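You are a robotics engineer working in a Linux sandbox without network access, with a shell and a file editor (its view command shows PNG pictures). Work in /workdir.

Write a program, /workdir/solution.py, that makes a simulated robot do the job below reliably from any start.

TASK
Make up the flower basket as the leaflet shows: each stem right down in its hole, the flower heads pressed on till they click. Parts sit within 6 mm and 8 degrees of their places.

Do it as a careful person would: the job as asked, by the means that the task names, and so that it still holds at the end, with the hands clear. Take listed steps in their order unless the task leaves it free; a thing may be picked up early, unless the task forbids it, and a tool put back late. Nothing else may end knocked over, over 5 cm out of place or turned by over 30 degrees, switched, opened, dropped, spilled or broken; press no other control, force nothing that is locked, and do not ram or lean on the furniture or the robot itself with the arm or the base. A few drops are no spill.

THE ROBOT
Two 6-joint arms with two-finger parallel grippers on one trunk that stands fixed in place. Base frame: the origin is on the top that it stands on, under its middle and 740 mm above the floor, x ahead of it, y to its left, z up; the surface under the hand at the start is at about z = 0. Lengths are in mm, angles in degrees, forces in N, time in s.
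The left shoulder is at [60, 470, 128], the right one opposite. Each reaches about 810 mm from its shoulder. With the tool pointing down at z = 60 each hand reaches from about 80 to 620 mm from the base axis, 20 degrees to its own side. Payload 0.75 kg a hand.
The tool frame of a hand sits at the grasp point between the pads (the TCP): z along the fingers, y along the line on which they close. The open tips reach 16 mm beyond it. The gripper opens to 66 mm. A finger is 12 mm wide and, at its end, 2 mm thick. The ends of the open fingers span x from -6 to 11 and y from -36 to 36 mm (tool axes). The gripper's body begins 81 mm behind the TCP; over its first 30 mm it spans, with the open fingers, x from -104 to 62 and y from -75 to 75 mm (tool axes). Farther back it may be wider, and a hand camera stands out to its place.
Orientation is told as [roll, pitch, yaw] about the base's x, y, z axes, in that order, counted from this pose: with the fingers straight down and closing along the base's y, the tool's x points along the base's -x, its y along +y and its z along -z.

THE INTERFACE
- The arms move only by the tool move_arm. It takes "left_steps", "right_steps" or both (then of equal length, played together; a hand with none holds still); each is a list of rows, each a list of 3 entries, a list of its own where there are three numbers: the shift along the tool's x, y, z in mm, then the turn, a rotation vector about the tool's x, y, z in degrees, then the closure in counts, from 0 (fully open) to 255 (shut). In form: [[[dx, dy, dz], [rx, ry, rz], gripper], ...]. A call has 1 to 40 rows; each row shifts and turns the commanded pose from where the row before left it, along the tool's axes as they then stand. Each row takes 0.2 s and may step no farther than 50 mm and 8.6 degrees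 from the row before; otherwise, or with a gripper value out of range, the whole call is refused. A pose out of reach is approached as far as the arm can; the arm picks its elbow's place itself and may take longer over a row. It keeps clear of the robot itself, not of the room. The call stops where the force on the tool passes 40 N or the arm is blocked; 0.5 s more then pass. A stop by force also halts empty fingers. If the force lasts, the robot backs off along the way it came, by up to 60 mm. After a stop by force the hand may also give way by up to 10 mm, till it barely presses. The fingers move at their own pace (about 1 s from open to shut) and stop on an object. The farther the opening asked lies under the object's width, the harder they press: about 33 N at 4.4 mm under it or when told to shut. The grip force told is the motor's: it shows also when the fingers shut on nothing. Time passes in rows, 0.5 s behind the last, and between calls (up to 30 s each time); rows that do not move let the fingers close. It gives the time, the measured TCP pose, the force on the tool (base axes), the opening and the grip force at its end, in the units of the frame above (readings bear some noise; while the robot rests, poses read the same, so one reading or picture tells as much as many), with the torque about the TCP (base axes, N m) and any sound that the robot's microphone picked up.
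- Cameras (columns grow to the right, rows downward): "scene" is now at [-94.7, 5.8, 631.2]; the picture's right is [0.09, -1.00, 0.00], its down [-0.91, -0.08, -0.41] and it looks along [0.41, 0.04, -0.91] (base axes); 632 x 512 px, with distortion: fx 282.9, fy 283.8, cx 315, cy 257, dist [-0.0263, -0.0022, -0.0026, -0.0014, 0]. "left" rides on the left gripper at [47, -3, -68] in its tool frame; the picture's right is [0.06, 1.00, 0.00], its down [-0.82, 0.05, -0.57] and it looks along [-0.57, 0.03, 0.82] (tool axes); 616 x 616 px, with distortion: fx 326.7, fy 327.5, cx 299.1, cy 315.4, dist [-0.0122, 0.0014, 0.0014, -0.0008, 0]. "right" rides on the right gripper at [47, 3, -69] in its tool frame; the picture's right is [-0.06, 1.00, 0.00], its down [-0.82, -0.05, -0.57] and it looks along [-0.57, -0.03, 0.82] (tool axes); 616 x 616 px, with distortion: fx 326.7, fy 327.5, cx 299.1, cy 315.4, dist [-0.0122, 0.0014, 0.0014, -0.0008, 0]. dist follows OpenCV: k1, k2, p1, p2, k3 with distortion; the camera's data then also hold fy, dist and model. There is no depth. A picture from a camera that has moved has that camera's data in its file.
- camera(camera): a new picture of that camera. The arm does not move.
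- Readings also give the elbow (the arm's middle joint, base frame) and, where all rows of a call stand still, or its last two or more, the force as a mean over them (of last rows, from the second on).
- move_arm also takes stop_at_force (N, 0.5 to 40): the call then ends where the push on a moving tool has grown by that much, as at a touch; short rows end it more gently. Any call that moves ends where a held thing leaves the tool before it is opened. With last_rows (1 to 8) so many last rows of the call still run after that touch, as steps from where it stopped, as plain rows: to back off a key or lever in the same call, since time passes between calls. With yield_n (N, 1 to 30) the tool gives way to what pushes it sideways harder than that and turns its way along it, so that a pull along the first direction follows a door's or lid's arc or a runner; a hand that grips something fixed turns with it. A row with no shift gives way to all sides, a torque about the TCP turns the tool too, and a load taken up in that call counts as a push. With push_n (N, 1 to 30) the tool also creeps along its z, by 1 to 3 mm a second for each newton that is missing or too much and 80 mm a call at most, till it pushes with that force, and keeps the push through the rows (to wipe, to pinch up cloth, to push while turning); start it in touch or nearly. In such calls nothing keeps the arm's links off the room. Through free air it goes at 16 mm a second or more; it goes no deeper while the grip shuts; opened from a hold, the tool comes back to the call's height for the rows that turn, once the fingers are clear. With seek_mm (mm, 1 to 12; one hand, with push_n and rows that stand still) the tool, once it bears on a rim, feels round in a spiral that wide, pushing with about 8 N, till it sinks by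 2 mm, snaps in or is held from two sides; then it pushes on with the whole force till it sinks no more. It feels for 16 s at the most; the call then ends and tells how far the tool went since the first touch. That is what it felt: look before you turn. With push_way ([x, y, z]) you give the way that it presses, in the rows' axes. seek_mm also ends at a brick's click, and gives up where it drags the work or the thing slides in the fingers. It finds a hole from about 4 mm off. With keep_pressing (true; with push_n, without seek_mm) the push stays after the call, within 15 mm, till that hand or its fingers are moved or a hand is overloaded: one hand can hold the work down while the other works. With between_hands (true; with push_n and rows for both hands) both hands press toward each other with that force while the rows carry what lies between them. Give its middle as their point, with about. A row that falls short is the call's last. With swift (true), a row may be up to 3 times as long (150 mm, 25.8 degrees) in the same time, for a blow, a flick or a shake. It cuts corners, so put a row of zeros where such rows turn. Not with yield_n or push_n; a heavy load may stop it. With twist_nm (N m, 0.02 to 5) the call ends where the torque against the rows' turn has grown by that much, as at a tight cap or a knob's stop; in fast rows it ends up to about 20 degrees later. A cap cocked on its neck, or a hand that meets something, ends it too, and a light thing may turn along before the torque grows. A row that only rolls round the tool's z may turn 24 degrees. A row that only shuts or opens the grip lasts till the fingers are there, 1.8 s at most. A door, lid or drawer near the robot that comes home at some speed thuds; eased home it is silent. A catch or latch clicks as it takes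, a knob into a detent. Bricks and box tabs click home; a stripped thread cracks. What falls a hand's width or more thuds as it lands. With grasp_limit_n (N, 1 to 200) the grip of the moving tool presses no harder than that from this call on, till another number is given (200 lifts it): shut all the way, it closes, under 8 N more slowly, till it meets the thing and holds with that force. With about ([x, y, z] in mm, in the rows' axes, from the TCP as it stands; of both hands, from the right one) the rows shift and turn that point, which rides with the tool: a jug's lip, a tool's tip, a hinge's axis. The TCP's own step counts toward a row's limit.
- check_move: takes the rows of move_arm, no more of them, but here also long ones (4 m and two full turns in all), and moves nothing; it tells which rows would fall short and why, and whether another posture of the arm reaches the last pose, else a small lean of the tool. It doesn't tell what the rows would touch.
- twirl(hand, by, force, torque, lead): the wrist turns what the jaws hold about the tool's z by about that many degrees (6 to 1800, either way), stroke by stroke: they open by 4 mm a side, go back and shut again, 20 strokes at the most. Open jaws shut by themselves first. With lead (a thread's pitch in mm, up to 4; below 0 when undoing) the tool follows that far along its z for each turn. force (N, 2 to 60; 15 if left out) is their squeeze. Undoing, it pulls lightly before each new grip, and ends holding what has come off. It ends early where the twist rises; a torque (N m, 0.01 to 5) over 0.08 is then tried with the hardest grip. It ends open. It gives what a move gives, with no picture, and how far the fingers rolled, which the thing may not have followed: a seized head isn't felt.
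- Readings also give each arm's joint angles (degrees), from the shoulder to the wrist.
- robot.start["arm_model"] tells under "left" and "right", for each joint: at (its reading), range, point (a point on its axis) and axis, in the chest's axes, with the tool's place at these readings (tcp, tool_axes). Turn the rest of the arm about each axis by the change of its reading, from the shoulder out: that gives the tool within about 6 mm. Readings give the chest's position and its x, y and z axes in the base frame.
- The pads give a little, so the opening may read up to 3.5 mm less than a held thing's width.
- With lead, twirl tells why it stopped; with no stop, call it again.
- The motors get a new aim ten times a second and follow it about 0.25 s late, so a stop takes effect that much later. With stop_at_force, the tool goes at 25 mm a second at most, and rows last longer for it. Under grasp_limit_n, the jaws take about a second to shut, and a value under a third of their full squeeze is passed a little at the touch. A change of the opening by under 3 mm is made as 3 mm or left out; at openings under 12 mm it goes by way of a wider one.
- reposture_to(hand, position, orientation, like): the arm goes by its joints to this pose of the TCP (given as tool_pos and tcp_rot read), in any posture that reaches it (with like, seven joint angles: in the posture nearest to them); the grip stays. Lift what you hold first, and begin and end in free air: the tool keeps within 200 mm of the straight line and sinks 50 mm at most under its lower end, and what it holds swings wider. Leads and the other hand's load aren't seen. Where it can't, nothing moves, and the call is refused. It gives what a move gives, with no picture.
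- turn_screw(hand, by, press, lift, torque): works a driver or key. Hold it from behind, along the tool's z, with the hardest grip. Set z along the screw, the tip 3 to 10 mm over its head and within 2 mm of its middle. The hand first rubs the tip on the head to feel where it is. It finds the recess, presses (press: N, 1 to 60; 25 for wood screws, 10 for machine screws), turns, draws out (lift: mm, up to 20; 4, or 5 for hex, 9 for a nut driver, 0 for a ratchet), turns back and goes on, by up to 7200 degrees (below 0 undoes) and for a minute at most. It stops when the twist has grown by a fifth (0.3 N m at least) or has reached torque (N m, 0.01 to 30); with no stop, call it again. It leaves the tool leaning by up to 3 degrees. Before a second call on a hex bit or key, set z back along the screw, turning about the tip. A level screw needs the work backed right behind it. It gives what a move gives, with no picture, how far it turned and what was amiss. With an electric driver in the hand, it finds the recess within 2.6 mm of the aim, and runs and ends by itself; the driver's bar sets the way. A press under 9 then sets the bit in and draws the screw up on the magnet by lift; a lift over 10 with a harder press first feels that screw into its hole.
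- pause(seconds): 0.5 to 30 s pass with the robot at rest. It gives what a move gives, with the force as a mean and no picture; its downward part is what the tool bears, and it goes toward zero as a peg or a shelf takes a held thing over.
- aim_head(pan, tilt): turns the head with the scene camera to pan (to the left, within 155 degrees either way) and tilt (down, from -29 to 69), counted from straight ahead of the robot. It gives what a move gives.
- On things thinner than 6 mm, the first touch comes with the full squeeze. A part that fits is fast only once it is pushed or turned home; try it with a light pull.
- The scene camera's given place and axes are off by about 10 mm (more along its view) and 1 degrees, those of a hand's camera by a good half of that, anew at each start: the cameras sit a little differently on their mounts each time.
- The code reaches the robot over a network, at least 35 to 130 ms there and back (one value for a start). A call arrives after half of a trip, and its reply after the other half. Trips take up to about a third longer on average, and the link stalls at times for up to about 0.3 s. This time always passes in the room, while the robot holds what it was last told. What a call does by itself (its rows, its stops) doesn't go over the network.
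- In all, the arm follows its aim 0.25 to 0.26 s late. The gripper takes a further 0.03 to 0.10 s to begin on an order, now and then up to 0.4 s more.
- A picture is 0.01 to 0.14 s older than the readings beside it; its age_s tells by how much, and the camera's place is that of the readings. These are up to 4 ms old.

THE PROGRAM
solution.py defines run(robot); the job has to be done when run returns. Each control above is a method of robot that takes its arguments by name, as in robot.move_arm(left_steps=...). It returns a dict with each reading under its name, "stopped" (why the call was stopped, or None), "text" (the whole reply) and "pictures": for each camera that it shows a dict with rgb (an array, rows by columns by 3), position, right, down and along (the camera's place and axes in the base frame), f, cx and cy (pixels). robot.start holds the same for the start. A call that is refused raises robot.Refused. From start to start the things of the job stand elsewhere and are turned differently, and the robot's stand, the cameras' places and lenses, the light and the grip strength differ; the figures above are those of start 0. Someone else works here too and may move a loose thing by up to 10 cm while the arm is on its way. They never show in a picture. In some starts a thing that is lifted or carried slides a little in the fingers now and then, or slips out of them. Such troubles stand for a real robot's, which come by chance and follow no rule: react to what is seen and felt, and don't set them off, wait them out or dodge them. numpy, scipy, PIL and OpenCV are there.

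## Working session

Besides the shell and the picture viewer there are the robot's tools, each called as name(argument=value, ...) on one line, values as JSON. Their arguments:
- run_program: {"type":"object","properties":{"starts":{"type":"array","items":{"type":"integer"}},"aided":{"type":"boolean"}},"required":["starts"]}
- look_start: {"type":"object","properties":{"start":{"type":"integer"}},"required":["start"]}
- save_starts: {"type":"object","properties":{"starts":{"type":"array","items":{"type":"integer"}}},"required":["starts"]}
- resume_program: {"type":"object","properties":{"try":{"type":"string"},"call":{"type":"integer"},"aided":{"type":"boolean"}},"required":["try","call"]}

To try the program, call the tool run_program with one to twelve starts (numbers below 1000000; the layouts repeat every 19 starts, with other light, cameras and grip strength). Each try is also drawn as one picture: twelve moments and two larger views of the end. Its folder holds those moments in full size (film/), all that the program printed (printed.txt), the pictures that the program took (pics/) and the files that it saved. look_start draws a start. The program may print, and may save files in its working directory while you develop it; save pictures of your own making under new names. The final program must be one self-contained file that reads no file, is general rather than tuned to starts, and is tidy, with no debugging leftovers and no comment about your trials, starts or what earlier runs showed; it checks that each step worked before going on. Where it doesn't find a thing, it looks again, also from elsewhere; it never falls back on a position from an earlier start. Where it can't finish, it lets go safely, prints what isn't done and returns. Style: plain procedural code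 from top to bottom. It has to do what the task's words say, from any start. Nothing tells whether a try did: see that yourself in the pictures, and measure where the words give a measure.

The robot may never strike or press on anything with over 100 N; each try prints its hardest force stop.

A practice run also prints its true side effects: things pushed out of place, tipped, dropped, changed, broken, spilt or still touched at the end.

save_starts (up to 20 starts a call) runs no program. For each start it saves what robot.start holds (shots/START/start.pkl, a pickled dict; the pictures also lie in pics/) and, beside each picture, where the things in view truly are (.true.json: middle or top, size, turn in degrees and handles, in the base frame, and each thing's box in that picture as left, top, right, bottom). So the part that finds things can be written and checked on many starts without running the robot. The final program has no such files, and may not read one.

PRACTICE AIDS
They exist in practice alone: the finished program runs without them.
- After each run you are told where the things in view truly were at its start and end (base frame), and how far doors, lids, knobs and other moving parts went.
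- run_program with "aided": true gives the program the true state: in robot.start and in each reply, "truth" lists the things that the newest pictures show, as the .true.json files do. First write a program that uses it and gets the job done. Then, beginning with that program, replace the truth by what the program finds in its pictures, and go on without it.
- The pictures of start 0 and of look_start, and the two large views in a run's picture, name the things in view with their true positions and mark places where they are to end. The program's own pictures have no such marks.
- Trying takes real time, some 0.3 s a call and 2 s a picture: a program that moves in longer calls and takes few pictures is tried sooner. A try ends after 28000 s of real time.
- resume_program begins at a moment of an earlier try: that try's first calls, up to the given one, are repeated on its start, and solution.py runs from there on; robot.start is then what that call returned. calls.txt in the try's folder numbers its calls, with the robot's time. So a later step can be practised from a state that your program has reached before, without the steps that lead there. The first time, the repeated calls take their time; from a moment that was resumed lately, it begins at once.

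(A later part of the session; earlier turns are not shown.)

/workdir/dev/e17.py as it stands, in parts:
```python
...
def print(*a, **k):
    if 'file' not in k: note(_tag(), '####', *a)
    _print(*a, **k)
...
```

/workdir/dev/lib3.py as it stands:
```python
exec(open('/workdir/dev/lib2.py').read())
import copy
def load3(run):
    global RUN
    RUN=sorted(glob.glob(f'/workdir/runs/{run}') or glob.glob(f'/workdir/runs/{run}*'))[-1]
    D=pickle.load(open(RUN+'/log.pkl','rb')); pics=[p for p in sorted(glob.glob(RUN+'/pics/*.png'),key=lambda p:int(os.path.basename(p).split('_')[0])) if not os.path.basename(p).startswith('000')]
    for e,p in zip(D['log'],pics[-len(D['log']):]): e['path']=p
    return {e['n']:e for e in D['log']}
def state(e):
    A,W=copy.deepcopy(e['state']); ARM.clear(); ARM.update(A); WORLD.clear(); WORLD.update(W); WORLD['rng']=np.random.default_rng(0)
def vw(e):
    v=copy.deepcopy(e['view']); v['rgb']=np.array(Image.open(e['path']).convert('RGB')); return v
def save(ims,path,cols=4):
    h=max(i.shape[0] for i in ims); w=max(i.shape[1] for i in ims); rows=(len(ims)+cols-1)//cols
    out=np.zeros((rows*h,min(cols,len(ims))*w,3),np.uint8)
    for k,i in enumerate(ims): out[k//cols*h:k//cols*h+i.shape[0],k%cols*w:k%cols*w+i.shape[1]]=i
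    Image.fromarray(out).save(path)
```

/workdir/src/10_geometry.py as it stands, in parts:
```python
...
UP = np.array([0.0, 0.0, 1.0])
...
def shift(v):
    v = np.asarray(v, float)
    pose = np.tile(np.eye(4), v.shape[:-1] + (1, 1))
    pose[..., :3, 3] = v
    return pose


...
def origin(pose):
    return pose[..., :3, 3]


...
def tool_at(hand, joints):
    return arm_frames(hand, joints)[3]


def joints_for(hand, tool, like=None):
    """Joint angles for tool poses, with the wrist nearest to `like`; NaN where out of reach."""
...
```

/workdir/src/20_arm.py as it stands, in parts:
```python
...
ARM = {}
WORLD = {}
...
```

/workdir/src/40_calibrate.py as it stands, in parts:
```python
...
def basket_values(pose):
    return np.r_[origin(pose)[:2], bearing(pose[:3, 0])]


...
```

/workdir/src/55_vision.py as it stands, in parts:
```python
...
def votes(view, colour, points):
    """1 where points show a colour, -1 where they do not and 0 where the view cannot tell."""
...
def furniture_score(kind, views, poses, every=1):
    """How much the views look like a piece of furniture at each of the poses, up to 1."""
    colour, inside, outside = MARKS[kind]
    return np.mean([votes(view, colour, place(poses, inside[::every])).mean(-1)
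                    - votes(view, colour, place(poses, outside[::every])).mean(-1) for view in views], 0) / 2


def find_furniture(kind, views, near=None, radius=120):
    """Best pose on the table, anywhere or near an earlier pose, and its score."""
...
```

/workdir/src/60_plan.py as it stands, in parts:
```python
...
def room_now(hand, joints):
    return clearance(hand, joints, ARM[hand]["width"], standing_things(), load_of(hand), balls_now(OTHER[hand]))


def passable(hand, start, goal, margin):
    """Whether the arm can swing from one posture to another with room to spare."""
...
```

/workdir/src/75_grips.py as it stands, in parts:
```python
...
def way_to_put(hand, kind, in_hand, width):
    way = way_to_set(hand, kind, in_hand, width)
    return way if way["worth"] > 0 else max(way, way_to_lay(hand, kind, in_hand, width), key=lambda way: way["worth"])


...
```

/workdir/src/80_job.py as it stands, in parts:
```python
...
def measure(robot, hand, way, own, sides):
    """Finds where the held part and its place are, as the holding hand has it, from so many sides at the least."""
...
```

View /workdir/pics/a.png

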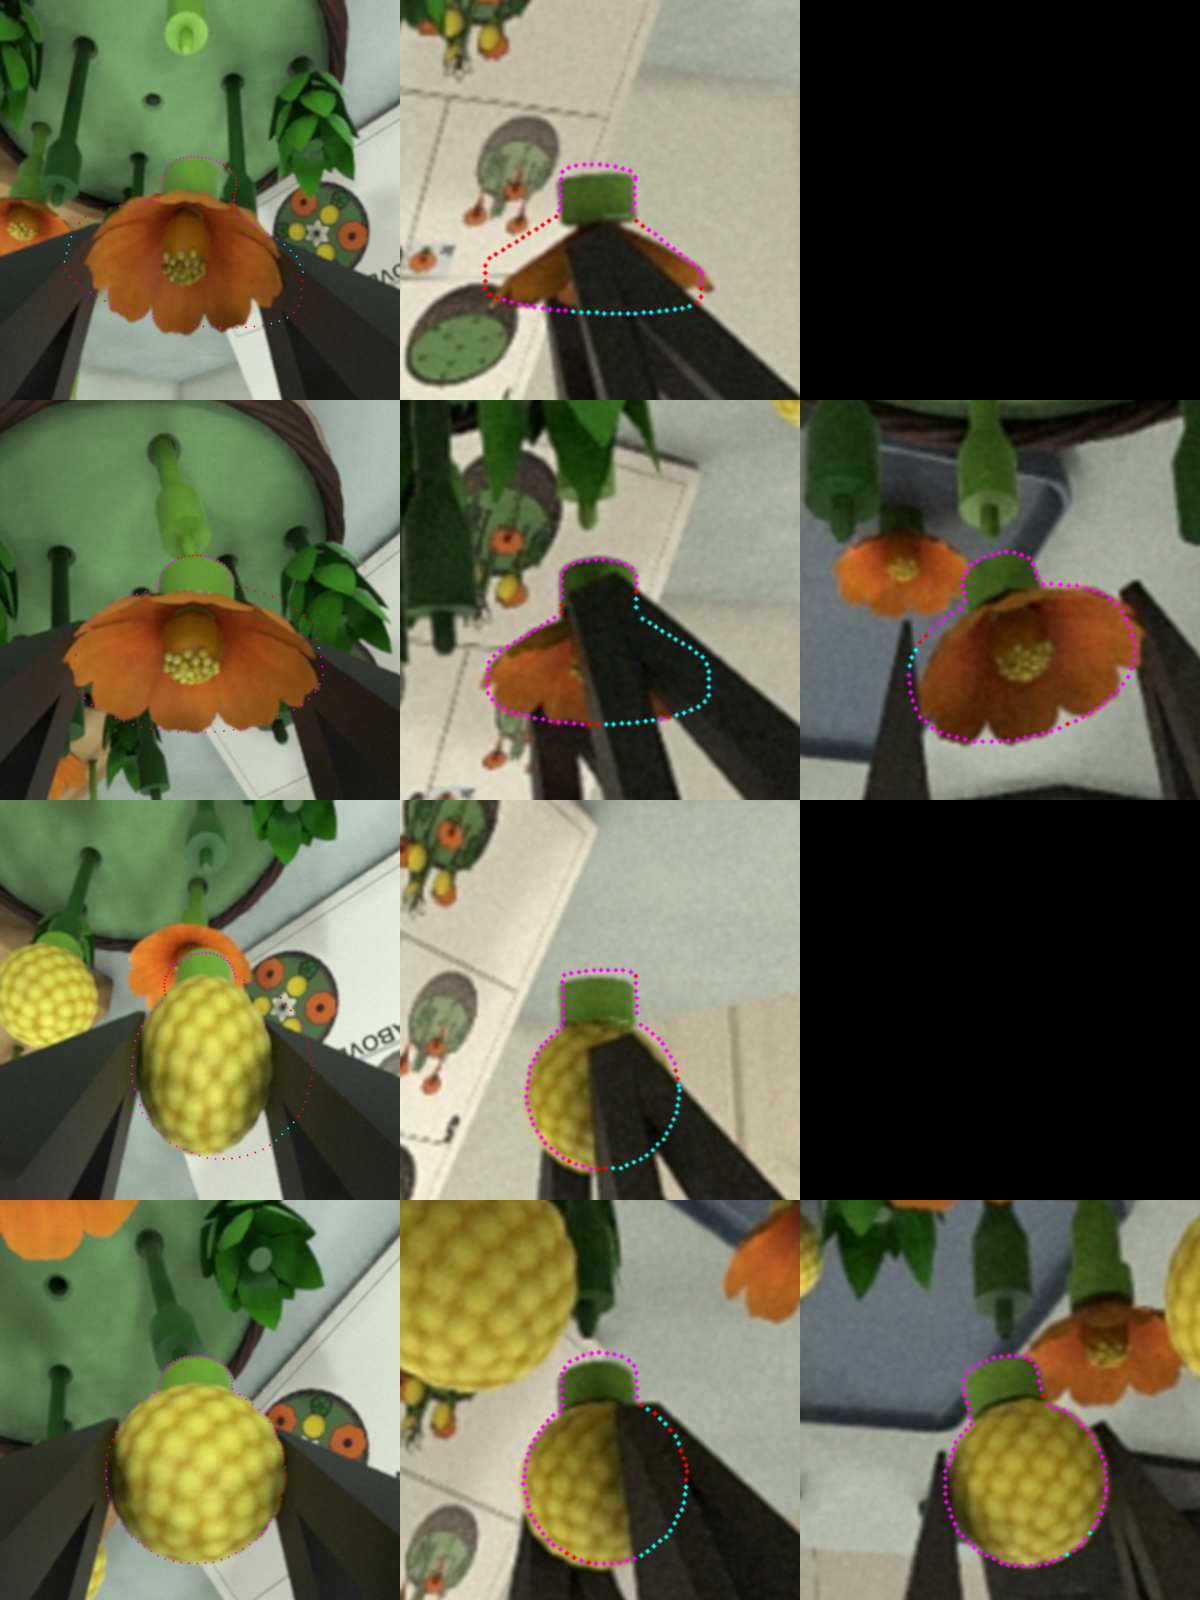

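```bash
cd /workdir && cat > /tmp/a.py <<'EOF'
exec(open('/workdir/dev/lib3.py').read())
L=load3('022_start8'); ns=list(L)
print([(k,L[k]['view']['camera']) for k in ns if 335<k<350 or 422<k<430])
state(L[341]); hand='left'; arm=ARM[hand]; part=arm['holds']
way=way_to_put(hand,part['kind'],arm['in hand'],44)
def travel(robot,hand,goal,cw):
    print('goal',goal,origin(tool_at(hand,goal)),'start',ARM[hand]['aim'],room_now(hand,[goal]))
    tool=tool_at(hand,goal)
    for up, back in ((50, 0), (110, 0), (170, 0), (0, 70), (70, 70), (130, 90)):
        q=joints_for(hand, shift(up * UP) @ tool @ shift(-back * UP), goal); print(up,back,q,room_now(hand,[q]), np.isnan(q).any() or (passable(hand,q,goal,6),passable(hand,ARM[hand]['aim'],q,6)))
    print(room_now(hand,np.linspace(ARM[hand]['aim'],goal,20)))
    raise SystemExit
try: measure(None,hand,way,vw(L[340]),1)
except SystemExit: pass
state(L[426]); sc=vw(L[426]); p=WORLD['rack']['seen']; q,w=find_furniture('rack',[sc],p); print(basket_values(p),basket_values(q),w,furniture_score('rack',[sc],p))
save([sc['rgb'],(255*(votes(sc,'wood',np.zeros((1,3)))*0+sc['maps']['votes wood'])[...,None]*np.ones(3)/2+127).clip(0,255).astype(np.uint8)],'/workdir/pics/a.png')
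EOF
python /tmp/a.py
```

```text
[(339, 'left'), (340, 'scene'), (344, 'scene'), (346, 'left'), (347, 'scene'), (423, 'right'), (425, 'left'), (426, 'scene')]Traceback (most recent call last):
  File "/tmp/a.py", line 4, in <module>
    state(L[341]); hand='left'; arm=ARM[hand]; part=arm['holds']
          ~^^^^^
KeyError: 341
```

View /workdir/pics/a.png

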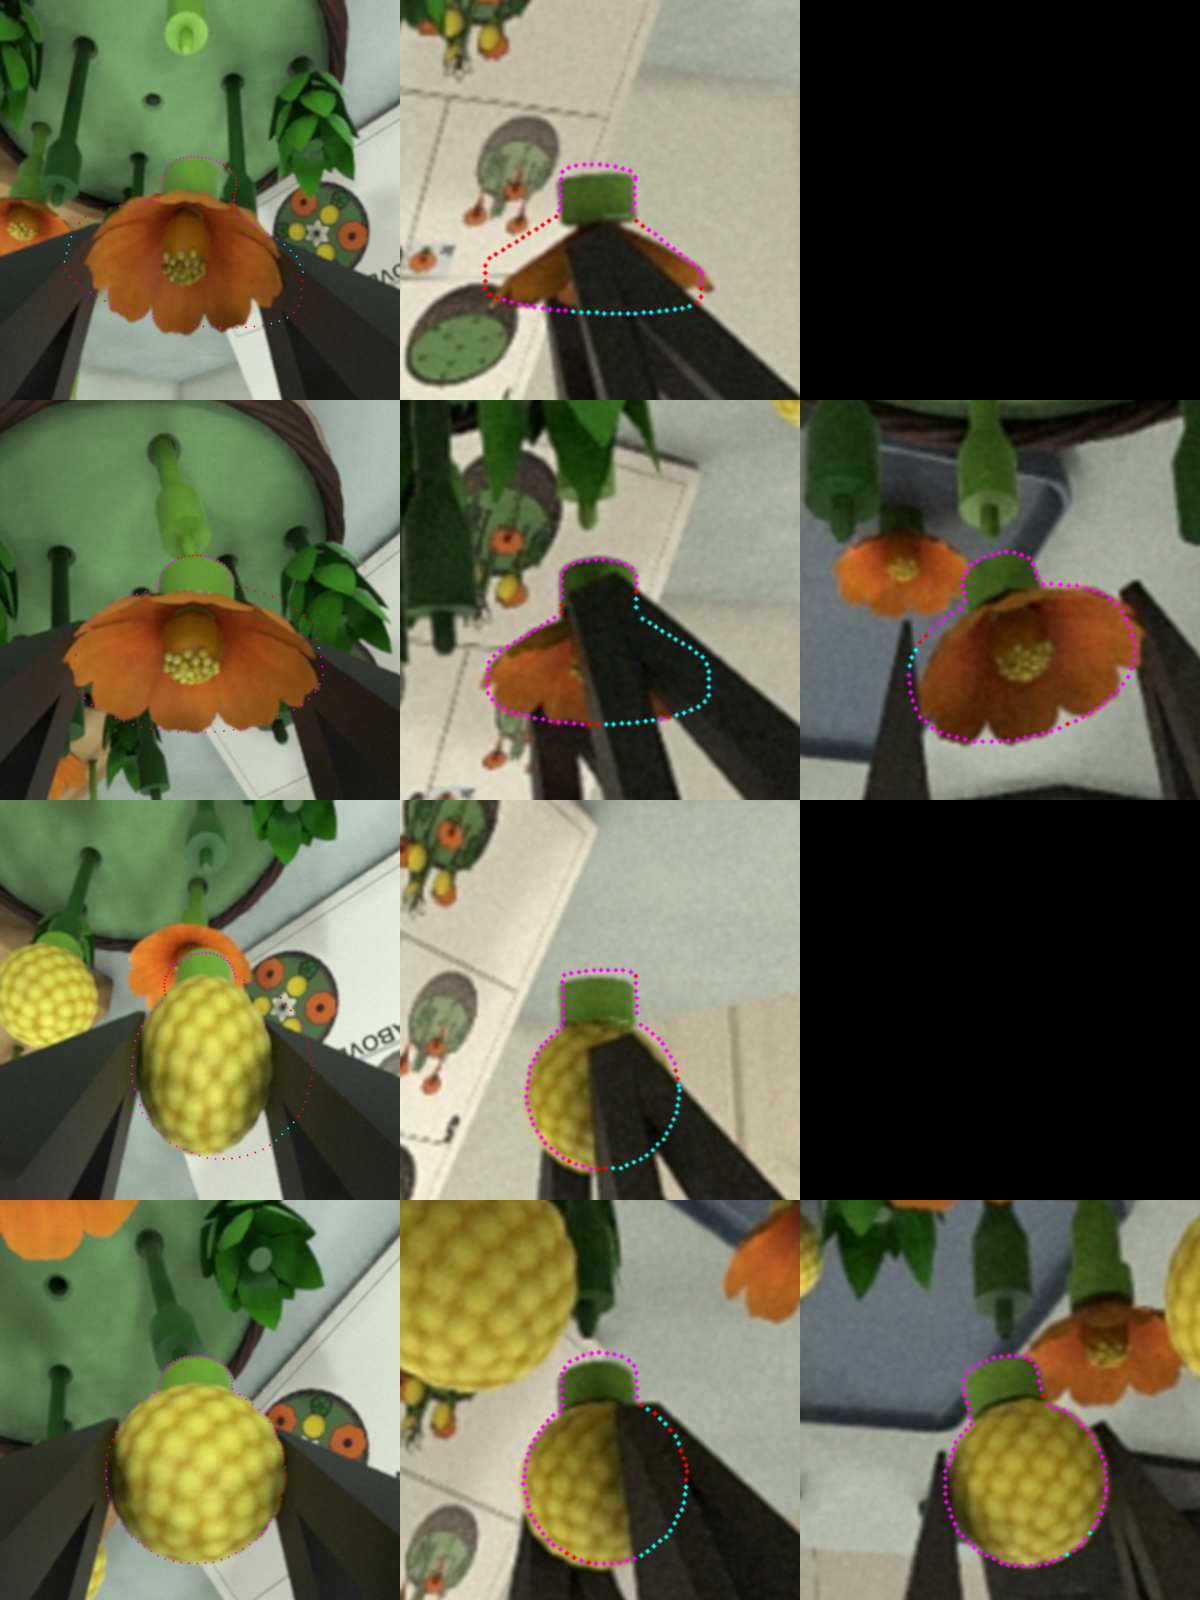

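```bash
cd /workdir && sed -i 's/state(L\[341\])/state(L[340])/; s/vw(L\[340\]),1/vw(L[339]),1/' /tmp/a.py && rm pics/a.png && python /tmp/a.py
```

```text
[(339, 'left'), (340, 'scene'), (344, 'scene'), (346, 'left'), (347, 'scene'), (423, 'right'), (425, 'left'), (426, 'scene')]Traceback (most recent call last):
  File "/tmp/a.py", line 13, in <module>
    try: measure(None,hand,way,vw(L[339]),1)
         ~~~~~~~^^^^^^^^^^^^^^^^^^^^^^^^^^^^
  File "/workdir/src/80_job.py", line 154, in measure
    views.append(watch(robot, OTHER[hand], kind, targets, things, [arm["aim"], way["down"]], headings))
                 ~~~~~^^^^^^^^^^^^^^^^^^^^^^^^^^^^^^^^^^^^^^^^^^^^^^^^^^^^^^^^^^^^^^^^^^^^^^^^^^^^^^^^
  File "/workdir/src/80_job.py", line 132, in watch
    set_opening(robot, hand, FULL_OPENING)
    ~~~~~~~~~~~^^^^^^^^^^^^^^^^^^^^^^^^^^^
  File "/workdir/src/20_arm.py", line 159, in set_opening
    take_readings(robot.move_arm(**{hand + "_steps": [[STILL, STILL, arm["closure"]]]}, grasp_limit_n=squeeze))
                  ^^^^^^^^^^^^^^
AttributeError: 'NoneType' object has no attribute 'move_arm'
```

```bash
cd /workdir && sed -i 's/^def travel(robot,hand,goal,cw):/def set_opening(r,h,o): ARM[h]["width"]=o\ndef travel(robot,hand,goal,cw):/' /tmp/a.py && python /tmp/a.py
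```

```text
[(339, 'left'), (340, 'scene'), (344, 'scene'), (346, 'left'), (347, 'scene'), (423, 'right'), (425, 'left'), (426, 'scene')]
goal [ 92.72  -8.11 127.15 -71.19  53.6  105.1 ] [ 195.   -105.81  185.02] start [ 15.63 -29.12 103.29  -1.55  80.88   3.54] [20.]
50 0 [ 92.72 -12.22 120.89 -64.57  57.52  93.45] [2.84] (np.True_, np.False_)
110 0 [ 92.72 -14.78 111.58 -58.6   63.19  81.43] [-22.9] (np.True_, np.False_)
170 0 [ 92.72 -14.99 100.29 -54.4   69.55  70.97] [-24.96] (np.True_, np.False_)
0 70 [104.7  -15.43 126.78 -64.33  66.53 101.66] [-24.34] (np.True_, np.False_)
70 70 [104.7  -18.87 116.01 -59.71  73.23  88.31] [-57.18] (np.True_, np.False_)
130 90 [108.44 -19.7  103.27 -57.69  83.52  78.47] [-61.35] (np.True_, np.False_)
[ 20.    20.    20.     7.8   -2.57 -10.99 -17.47 -22.01 -24.66 -25.48 -24.54 -21.92 -17.72 -12.07  -5.09   3.09  12.3   20.    20.    20.  ]
[ 332.99 -219.74  -91.53] [ 375.99 -218.76  -86.47] 0.44550726 0.23294602
```

```bash
cd /workdir && wc -l src/*.py && ls runs | tail -5
```

```text
  150 src/10_geometry.py
  176 src/20_arm.py
   86 src/30_camera.py
  117 src/40_calibrate.py
  103 src/50_things.py
  399 src/55_vision.py
  188 src/60_plan.py
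  211 src/70_survey.py
  167 src/75_grips.py
  337 src/80_job.py
 1934 total
019_start18
020_start3
020_start8
021_start8
022_start8
```

```bash
cd /workdir && cat src/10_geometry.py src/20_arm.py src/30_camera.py
```

```text
"""Makes up the flower basket: sprigs, short stems, long stems, cosmos heads, pompom heads, lily.

Lengths are in mm and angles in degrees. A pose is a 4 x 4 matrix in the base frame.
A part's pose has its origin at the part's foot and its z along the part's axis.
"""
from functools import lru_cache, partial

import cv2
import numpy as np
from scipy import ndimage
from scipy.optimize import least_squares
from scipy.spatial import ConvexHull
from scipy.spatial.transform import Rotation

# ---------------------------------------------------------------- geometry

UP = np.array([0.0, 0.0, 1.0])
SIDE = {"left": -1, "right": 1}
OTHER = {"left": "right", "right": "left"}
SHOULDER = {"left": np.array([60.0, 470.0, 128.1]), "right": np.array([60.0, -470.0, 128.1])}
UPPER_ARM = np.array([59.55, 0.0, 300.0])
FOREARM = 300.0
HAND = 199.7
JOINT_LOW = np.array([-168, -98, 22, -168, -98, -170])
JOINT_HIGH = np.array([168, 66, 168, 168, 121, 170])


def norm(v):
    return np.linalg.norm(v, axis=-1)


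def unit(v):
    return v / (norm(v)[..., None] + 1e-12)


def shift(v):
    v = np.asarray(v, float)
    pose = np.tile(np.eye(4), v.shape[:-1] + (1, 1))
    pose[..., :3, 3] = v
    return pose


def turn(axis, angle):
    """Turn about the x, y or z axis (0, 1, 2)."""
    angle = np.radians(angle)
    i, j = (axis + 1) % 3, (axis + 2) % 3
    pose = np.tile(np.eye(4), np.shape(angle) + (1, 1))
    pose[..., i, i] = pose[..., j, j] = np.cos(angle)
    pose[..., j, i] = np.sin(angle)
    pose[..., i, j] = -np.sin(angle)
    return pose


def twist(step):
    """Pose made of a shift and a rotation vector."""
    pose = shift(step[:3])
    pose[:3, :3] = Rotation.from_rotvec(step[3:], degrees=True).as_matrix()
    return pose


def untwist(pose):
    return np.r_[pose[:3, 3], Rotation.from_matrix(pose[:3, :3]).as_rotvec(degrees=True)]


def inverse(pose):
    return np.linalg.inv(pose)


def place(pose, points):
    """Points of a pose's own frame in the frame that the pose is given in."""
    points = np.asarray(points, float)
    if points.ndim == 1:
        return pose[..., :3, :3] @ points + pose[..., :3, 3]
    return points @ np.swapaxes(pose[..., :3, :3], -1, -2) + pose[..., None, :3, 3]


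def origin(pose):
    return pose[..., :3, 3]


def axis_of(pose):
    return pose[..., :3, 2]


def along(point, direction):
    """Pose at a point with its z along a direction."""
    direction = unit(np.asarray(direction, float))
    heading = np.degrees(np.arctan2(direction[..., 1], direction[..., 0]))
    return shift(point) @ turn(2, heading) @ turn(1, angle_between(direction, UP))


def angle_between(a, b):
    return np.degrees(np.arccos(np.clip((unit(a) * unit(b)).sum(-1), -1, 1)))


def bearing(v):
    return np.degrees(np.arctan2(v[..., 1], v[..., 0]))


def wrap(angle, period=360):
    return (angle + period / 2) % period - period / 2


def pointing(heading, lean):
    """Tool axes with the fingers leaning from straight down toward a heading."""
    return turn(2, heading) @ turn(1, 180 - np.asarray(lean, float))


def grid(*ranges):
    return [values.ravel() for values in np.meshgrid(*ranges, indexing="ij")]


def arm_frames(hand, joints):
    """Poses of the upper arm, the forearm, the wrist and the tool."""
    q, side = np.moveaxis(np.asarray(joints, float), -1, 0), SIDE[hand]
    upper = shift(SHOULDER[hand]) @ turn(2, side * q[0]) @ turn(1, q[1])
    fore = upper @ shift(UPPER_ARM) @ turn(1, q[2]) @ turn(2, side * q[3])
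    wrist = fore @ shift(FOREARM * UP) @ turn(1, q[4])
    return upper, fore, wrist, wrist @ turn(2, side * q[5]) @ shift(HAND * UP)


def tool_at(hand, joints):
    return arm_frames(hand, joints)[3]


def joints_for(hand, tool, like=None):
    """Joint angles for tool poses, with the wrist nearest to `like`; NaN where out of reach."""
    side, upper = SIDE[hand], norm(UPPER_ARM)
    wrist = origin(tool) - HAND * axis_of(tool) - SHOULDER[hand]
    span, crank = norm(wrist), angle_between(UPPER_ARM, UP)
    with np.errstate(invalid="ignore"):
        elbow = np.degrees(np.arccos((span**2 - upper**2 - FOREARM**2) / (2 * upper * FOREARM)))
        lift = np.degrees(np.arccos((span**2 + upper**2 - FOREARM**2) / (2 * upper * span)))
    waist, pitch = bearing(wrist), angle_between(wrist, UP) - lift
    rest = np.swapaxes(turn(2, waist) @ turn(1, pitch + elbow), -1, -2) @ tool
    joints = np.stack([side * waist, pitch - crank, elbow + crank, side * bearing(axis_of(rest)),
                       angle_between(axis_of(rest), UP), side * bearing(rest[..., 2, :2] * [-1, 1])], -1)
    flipped = wrap(joints * [1, 1, 1, 1, -1, 1] + [0, 0, 0, 180, 0, 180])
    roll = 0 if like is None else np.asarray(like)[..., 3]
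    joints = np.where((abs(flipped[..., 3] - roll) < abs(joints[..., 3] - roll))[..., None], flipped, joints)
    allowed = ((joints >= JOINT_LOW) & (joints <= JOINT_HIGH)).all(-1)
    return np.where(allowed[..., None], joints, np.nan)


def joint_step(hand, joints, tool):
    """Least change of the joints that brings the tool to a nearby pose."""
    poses = tool_at(hand, joints + np.vstack([np.zeros(6), 0.01 * np.eye(6)]))
    back = inverse(poses[0])
    slopes = np.array([untwist(back @ pose) / 0.01 for pose in poses[1:]]).T
    return np.linalg.solve(slopes.T @ slopes + 0.02 * np.eye(6), slopes.T @ untwist(back @ tool))


# ---------------------------------------------------------------- driving the arms

FULL_OPENING = 66.0
FRICTION_PLAY = np.array([0.13, 0.62, 0.40, 0.12, 0.12, 0.05])
COMPLIANCE = np.array([0.2, 0.225, 0.2, 0.2, 0.15, 0.2])
STILL = [0.0, 0.0, 0.0]

ARM = {}
WORLD = {}


class Trouble(Exception):
    """A step did not go as planned."""


def read_pose(reply, hand):
    roll, pitch, yaw = reply[hand + "_tcp_rot"]
    return shift(reply[hand + "_tool_pos"]) @ turn(2, yaw) @ turn(1, pitch) @ turn(0, roll) @ turn(1, 180)


def joint_error(hand, joints):
    """How far the joints truly stand from their readings."""
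    calibration = ARM[hand]["calibration"]
    return calibration[:6] + calibration[12] * reach_of(hand, joints)[..., None] * np.eye(6)[1]


def reach_of(hand, joints):
    """How far the hand is from the shoulder, as a share of the usual distance less one."""
    middle = place(tool_at(hand, joints), [0, 0, -150])
    return norm((middle - SHOULDER[hand])[..., :2]) / 500 - 1


def sag(hand, joints):
    """How far the joints sink below their command."""
    return (np.array([0, 1.1, 0.42, 0, 0.1, 0]) + 1.1 * reach_of(hand, joints)[..., None] * np.eye(6)[1])


def take_readings(reply):
    for hand, arm in ARM.items():
        coarse = np.delete(np.array(reply[hand + "_joint angles"], float), 2)
        arm["read"] = coarse + joint_step(hand, coarse, read_pose(reply, hand))
        arm["width"] = reply[hand + "_width"]
        arm["force"] = np.array(reply[hand + "_force"], float)
    WORLD["snaps"] += "snap" in str(reply.get("heard"))
    return reply


def joints_now(hand):
    return ARM[hand]["read"] + joint_error(hand, ARM[hand]["read"])


def tool_now(hand):
    return tool_at(hand, joints_now(hand))


def resync(hand):
    """After a stop the arm is commanded to stay where it is."""
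    arm = ARM[hand]
    arm["command"] = tool_at(hand, arm["read"] - sag(hand, arm["read"]))
    arm["aim"], arm["play"] = joints_now(hand), np.zeros(6)


def command_for(hand, joints, force=STILL):
    """Tool pose to command for the joints to end at given angles, ahead of their sag and friction."""
    arm = ARM[hand]
    arm["play"] = np.clip(arm["play"] + (joints - arm["aim"]) / 0.03, -1, 1)
    arm["aim"] = joints
    lead = FRICTION_PLAY * arm["play"] - sag(hand, joints) + strain(hand, joints, force)
    return tool_at(hand, joints - joint_error(hand, joints) + lead)


def swing(robot, hand, joints):
    """Moves the arm by its joints. Returns why it stopped, or None."""
    arm = ARM[hand]
    command = command_for(hand, joints)
    position = origin(command).round(1)
    yaw, pitch, roll = Rotation.from_matrix((command @ turn(1, 180))[:3, :3]).as_euler("ZYX", degrees=True).round(1)
    reply = robot.reposture_to(hand=hand, position=position.tolist(), orientation=[roll, pitch, yaw],
                               like=np.insert(joints, 2, 0).tolist())
    arm["command"] = shift(position) @ turn(2, yaw) @ turn(1, pitch) @ turn(0, roll) @ turn(1, 180)
    if take_readings(reply)["stopped"]:
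        resync(hand)
    return reply["stopped"]


def levers(hand, joints, point=STILL):
    """How far a point of the tool goes for one degree of each joint."""
    points = place(tool_at(hand, joints + np.vstack([np.zeros(6), 0.01 * np.eye(6)])), point)
    return (points[1:] - points[0]) / 0.01


def strain(hand, joints, force):
    """How far the joints must be commanded beyond their place for the tool to exert a force."""
    return COMPLIANCE * (np.degrees(levers(hand, joints)) @ force) / 1000


def follow(robot, hand, path, rest=1, forces=None, **options):
    """Leads the joints along a path. Returns why the arm stopped, or None."""
    arm, rows = ARM[hand], []
    for joints, force in zip(path, np.zeros((len(path), 3)) if forces is None else forces):
        command = command_for(hand, joints, force)
        step = untwist(inverse(arm["command"]) @ command)
        for left in range(int(max(norm(step[:3]) / 48, norm(step[3:]) / 8.3)) + 1, 0, -1):
            step = (untwist(inverse(arm["command"]) @ command) / left).round(1)
            rows.append([step[:3].tolist(), step[3:].tolist(), arm["closure"]])
            arm["command"] = arm["command"] @ twist(step)
    rows += [[STILL, STILL, arm["closure"]]] * rest
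    for first in range(0, len(rows), 40):
        reply = take_readings(robot.move_arm(**{hand + "_steps": rows[first:first + 40]}, **options))
        if reply["stopped"]:
            resync(hand)
            return reply["stopped"]
    return None


def line_path(hand, start, goal, step, like):
    """Joints along a straight line of the tool; NaN where it leaves the arm's reach."""
    way = untwist(inverse(start) @ goal)
    count = int(max(norm(way[:3]), 4 * norm(way[3:])) / step) + 1
    path = []
    for share in np.arange(1, count + 1) / count:
        like = joints_for(hand, start @ twist(way * share), like)
        path.append(like)


def move_straight(robot, hand, goal, step):
    aim = ARM[hand]["aim"]
    path = line_path(hand, tool_at(hand, aim), goal, step, aim)
    if np.isnan(path).any():
        raise Trouble("a straight move is out of reach")
    stopped = follow(robot, hand, path)
    if stopped:
        raise Trouble("the arm stopped: " + stopped)


def nudge(robot, hand, point, target, step=2.5):
    """Takes a point of the tool to a target close by. Small sideways misses are made good by the wrist,
    which has the least friction. Returns what is left of the miss."""
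    aim = ARM[hand]["aim"]
    miss = target - place(tool_now(hand), point)
    fine = miss * [1, 1, 0] * (norm(miss[:2]) < 3)
    slopes = levers(hand, aim, point)[:, :2]
    shares = slopes * np.array([0.05, 0, 0.01, 1, 1, 0.5])[:, None]
    correction = np.interp(norm(fine), [0.5, 2], [0.45, 0.85]) * shares @ np.linalg.solve(slopes.T @ shares, fine[:2])
    rise = miss[2] - correction @ levers(hand, aim, point)[:, 2]
    way = np.r_[(miss - fine)[:2], rise * (abs(rise) > 1.2)]
    path = line_path(hand, tool_at(hand, aim), shift(way) @ tool_at(hand, aim), step, aim) + correction
    if np.isnan(path).any() or follow(robot, hand, path):
        raise Trouble("the hand could not be set in place")
    return target - place(tool_now(hand), point)


def set_opening(robot, hand, opening, squeeze=200):
    arm = ARM[hand]
    arm["closure"] = int(np.clip(round(255 * (1 - opening / FULL_OPENING)), 0, 255))
    take_readings(robot.move_arm(**{hand + "_steps": [[STILL, STILL, arm["closure"]]]}, grasp_limit_n=squeeze))
    return arm["width"]


def wake(robot):
    """Sets up the books that are kept on both arms."""
    start = robot.start
    WORLD.clear()
    WORLD.update(snaps=0, parts=[], rng=np.random.default_rng(0))
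    for hand in SIDE:
        axes = np.array(start["arm_model"][hand]["tool_axes"]).T
        tool = shift(start[hand + "_tool_pos"])
        tool[:3, :3] = Rotation.from_matrix(axes).as_matrix()
        ARM[hand] = {"calibration": np.zeros(13), "closure": 0, "holds": None,
                     "mount": inverse(tool) @ given_camera(start["pictures"][hand])}
    take_readings(start)
    for hand in SIDE:
        resync(hand)


# ---------------------------------------------------------------- cameras

def given_camera(picture):
    pose = shift(picture["position"])
    axes = np.array([picture["right"], picture["down"], picture["along"]]).T
    pose[:3, :3] = Rotation.from_matrix(axes).as_matrix()
    return pose


def camera_mount(hand):
    """True pose of a hand's camera in the tool frame."""
    calibration, mount = ARM[hand]["calibration"], ARM[hand]["mount"]
    return shift(origin(mount)) @ twist(calibration[6:12]) @ shift(-origin(mount)) @ mount


def locate_view(view):
    """Works out where the camera truly was."""
    hand = view["camera"]
    if hand == "scene":
        view["pose"] = view["given"] @ WORLD.get("head_error", np.eye(4))
    else:
        view["tool"] = tool_at(hand, view["read"] + joint_error(hand, view["read"]))
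        view["pose"] = view["tool"] @ camera_mount(hand)
    return view


def make_view(camera, picture):
    view = {"camera": camera, "rgb": np.asarray(picture["rgb"], np.uint8), "given": given_camera(picture),
            "focal": np.array([picture["f"], picture.get("fy", picture["f"])]),
            "centre": np.array([picture["cx"], picture["cy"]]),
            "dist": np.array(picture.get("dist", np.zeros(5)), float)}
    if camera != "scene":
        arm = ARM[camera]
        view["read"] = arm["read"] + joint_step(camera, arm["read"], view["given"] @ inverse(arm["mount"]))
        view["opening"] = arm["width"]
    return locate_view(view)


def look(robot, camera):
    return make_view(camera, robot.camera(camera=camera)["pictures"][camera])


def project(view, points):
    """Pixels of points; far outside the picture for those that the camera cannot see."""
    local = (np.asarray(points, float) - origin(view["pose"])) @ view["pose"][:3, :3]
    depth = np.maximum(local[..., 2], 1e-3)
    x, y = np.clip(local[..., 0] / depth, -2, 2), np.clip(local[..., 1] / depth, -2, 2)
    k1, k2, p1, p2, k3 = view["dist"]
    r2 = x * x + y * y
    gain = 1 + np.minimum(r2, 3) * (k1 + np.minimum(r2, 3) * (k2 + np.minimum(r2, 3) * k3))
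    bent = np.stack([x * gain + 2 * p1 * x * y + p2 * (r2 + 2 * x * x),
                     y * gain + 2 * p2 * x * y + p1 * (r2 + 2 * y * y)], -1)
    return np.where(local[..., 2:] > 5, bent * view["focal"] + view["centre"], -999)


def camera_rays(view, pixels):
    """Rays through pixels, in the camera's own frame, at unit depth."""
    matrix = np.array([[view["focal"][0], 0, view["centre"][0]], [0, view["focal"][1], view["centre"][1]], [0, 0, 1]])
    pixels = np.asarray(pixels, float).reshape(-1, 1, 2)
    if not len(pixels):
        return np.zeros((0, 3))
    flat = cv2.undistortPoints(pixels, matrix, view["dist"]).reshape(-1, 2)
    return np.c_[flat, np.ones(len(flat))]


def at_height(view, pixels, height):
    """Points at a height that the pixels show; NaN for rays that do not go down to it."""
    rays, eye = camera_rays(view, pixels) @ view["pose"][:3, :3].T, origin(view["pose"])
    with np.errstate(divide="ignore"):
        lengths = (height - eye[2]) / rays[:, 2]
    return eye + rays * np.where((lengths > 0) & (lengths < 3000), lengths, np.nan)[:, None]


def in_picture(view, pixels, border=1):
    size = np.array(view["rgb"].shape[1::-1])
    return ((pixels >= border) & (pixels <= size - 1 - border)).all(-1)


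def sample(image, pixels):
    """Values of an image between its pixels."""
    flat = np.asarray(pixels, np.float32).reshape(-1, 2)
    padded = np.resize(flat, (len(flat) // 1000 + 1, 1000, 2))
    values = cv2.remap(image, padded, None, cv2.INTER_LINEAR, borderMode=cv2.BORDER_REPLICATE)
    return values.reshape((-1,) + image.shape[2:])[:len(flat)].reshape(pixels.shape[:-1] + image.shape[2:])
```

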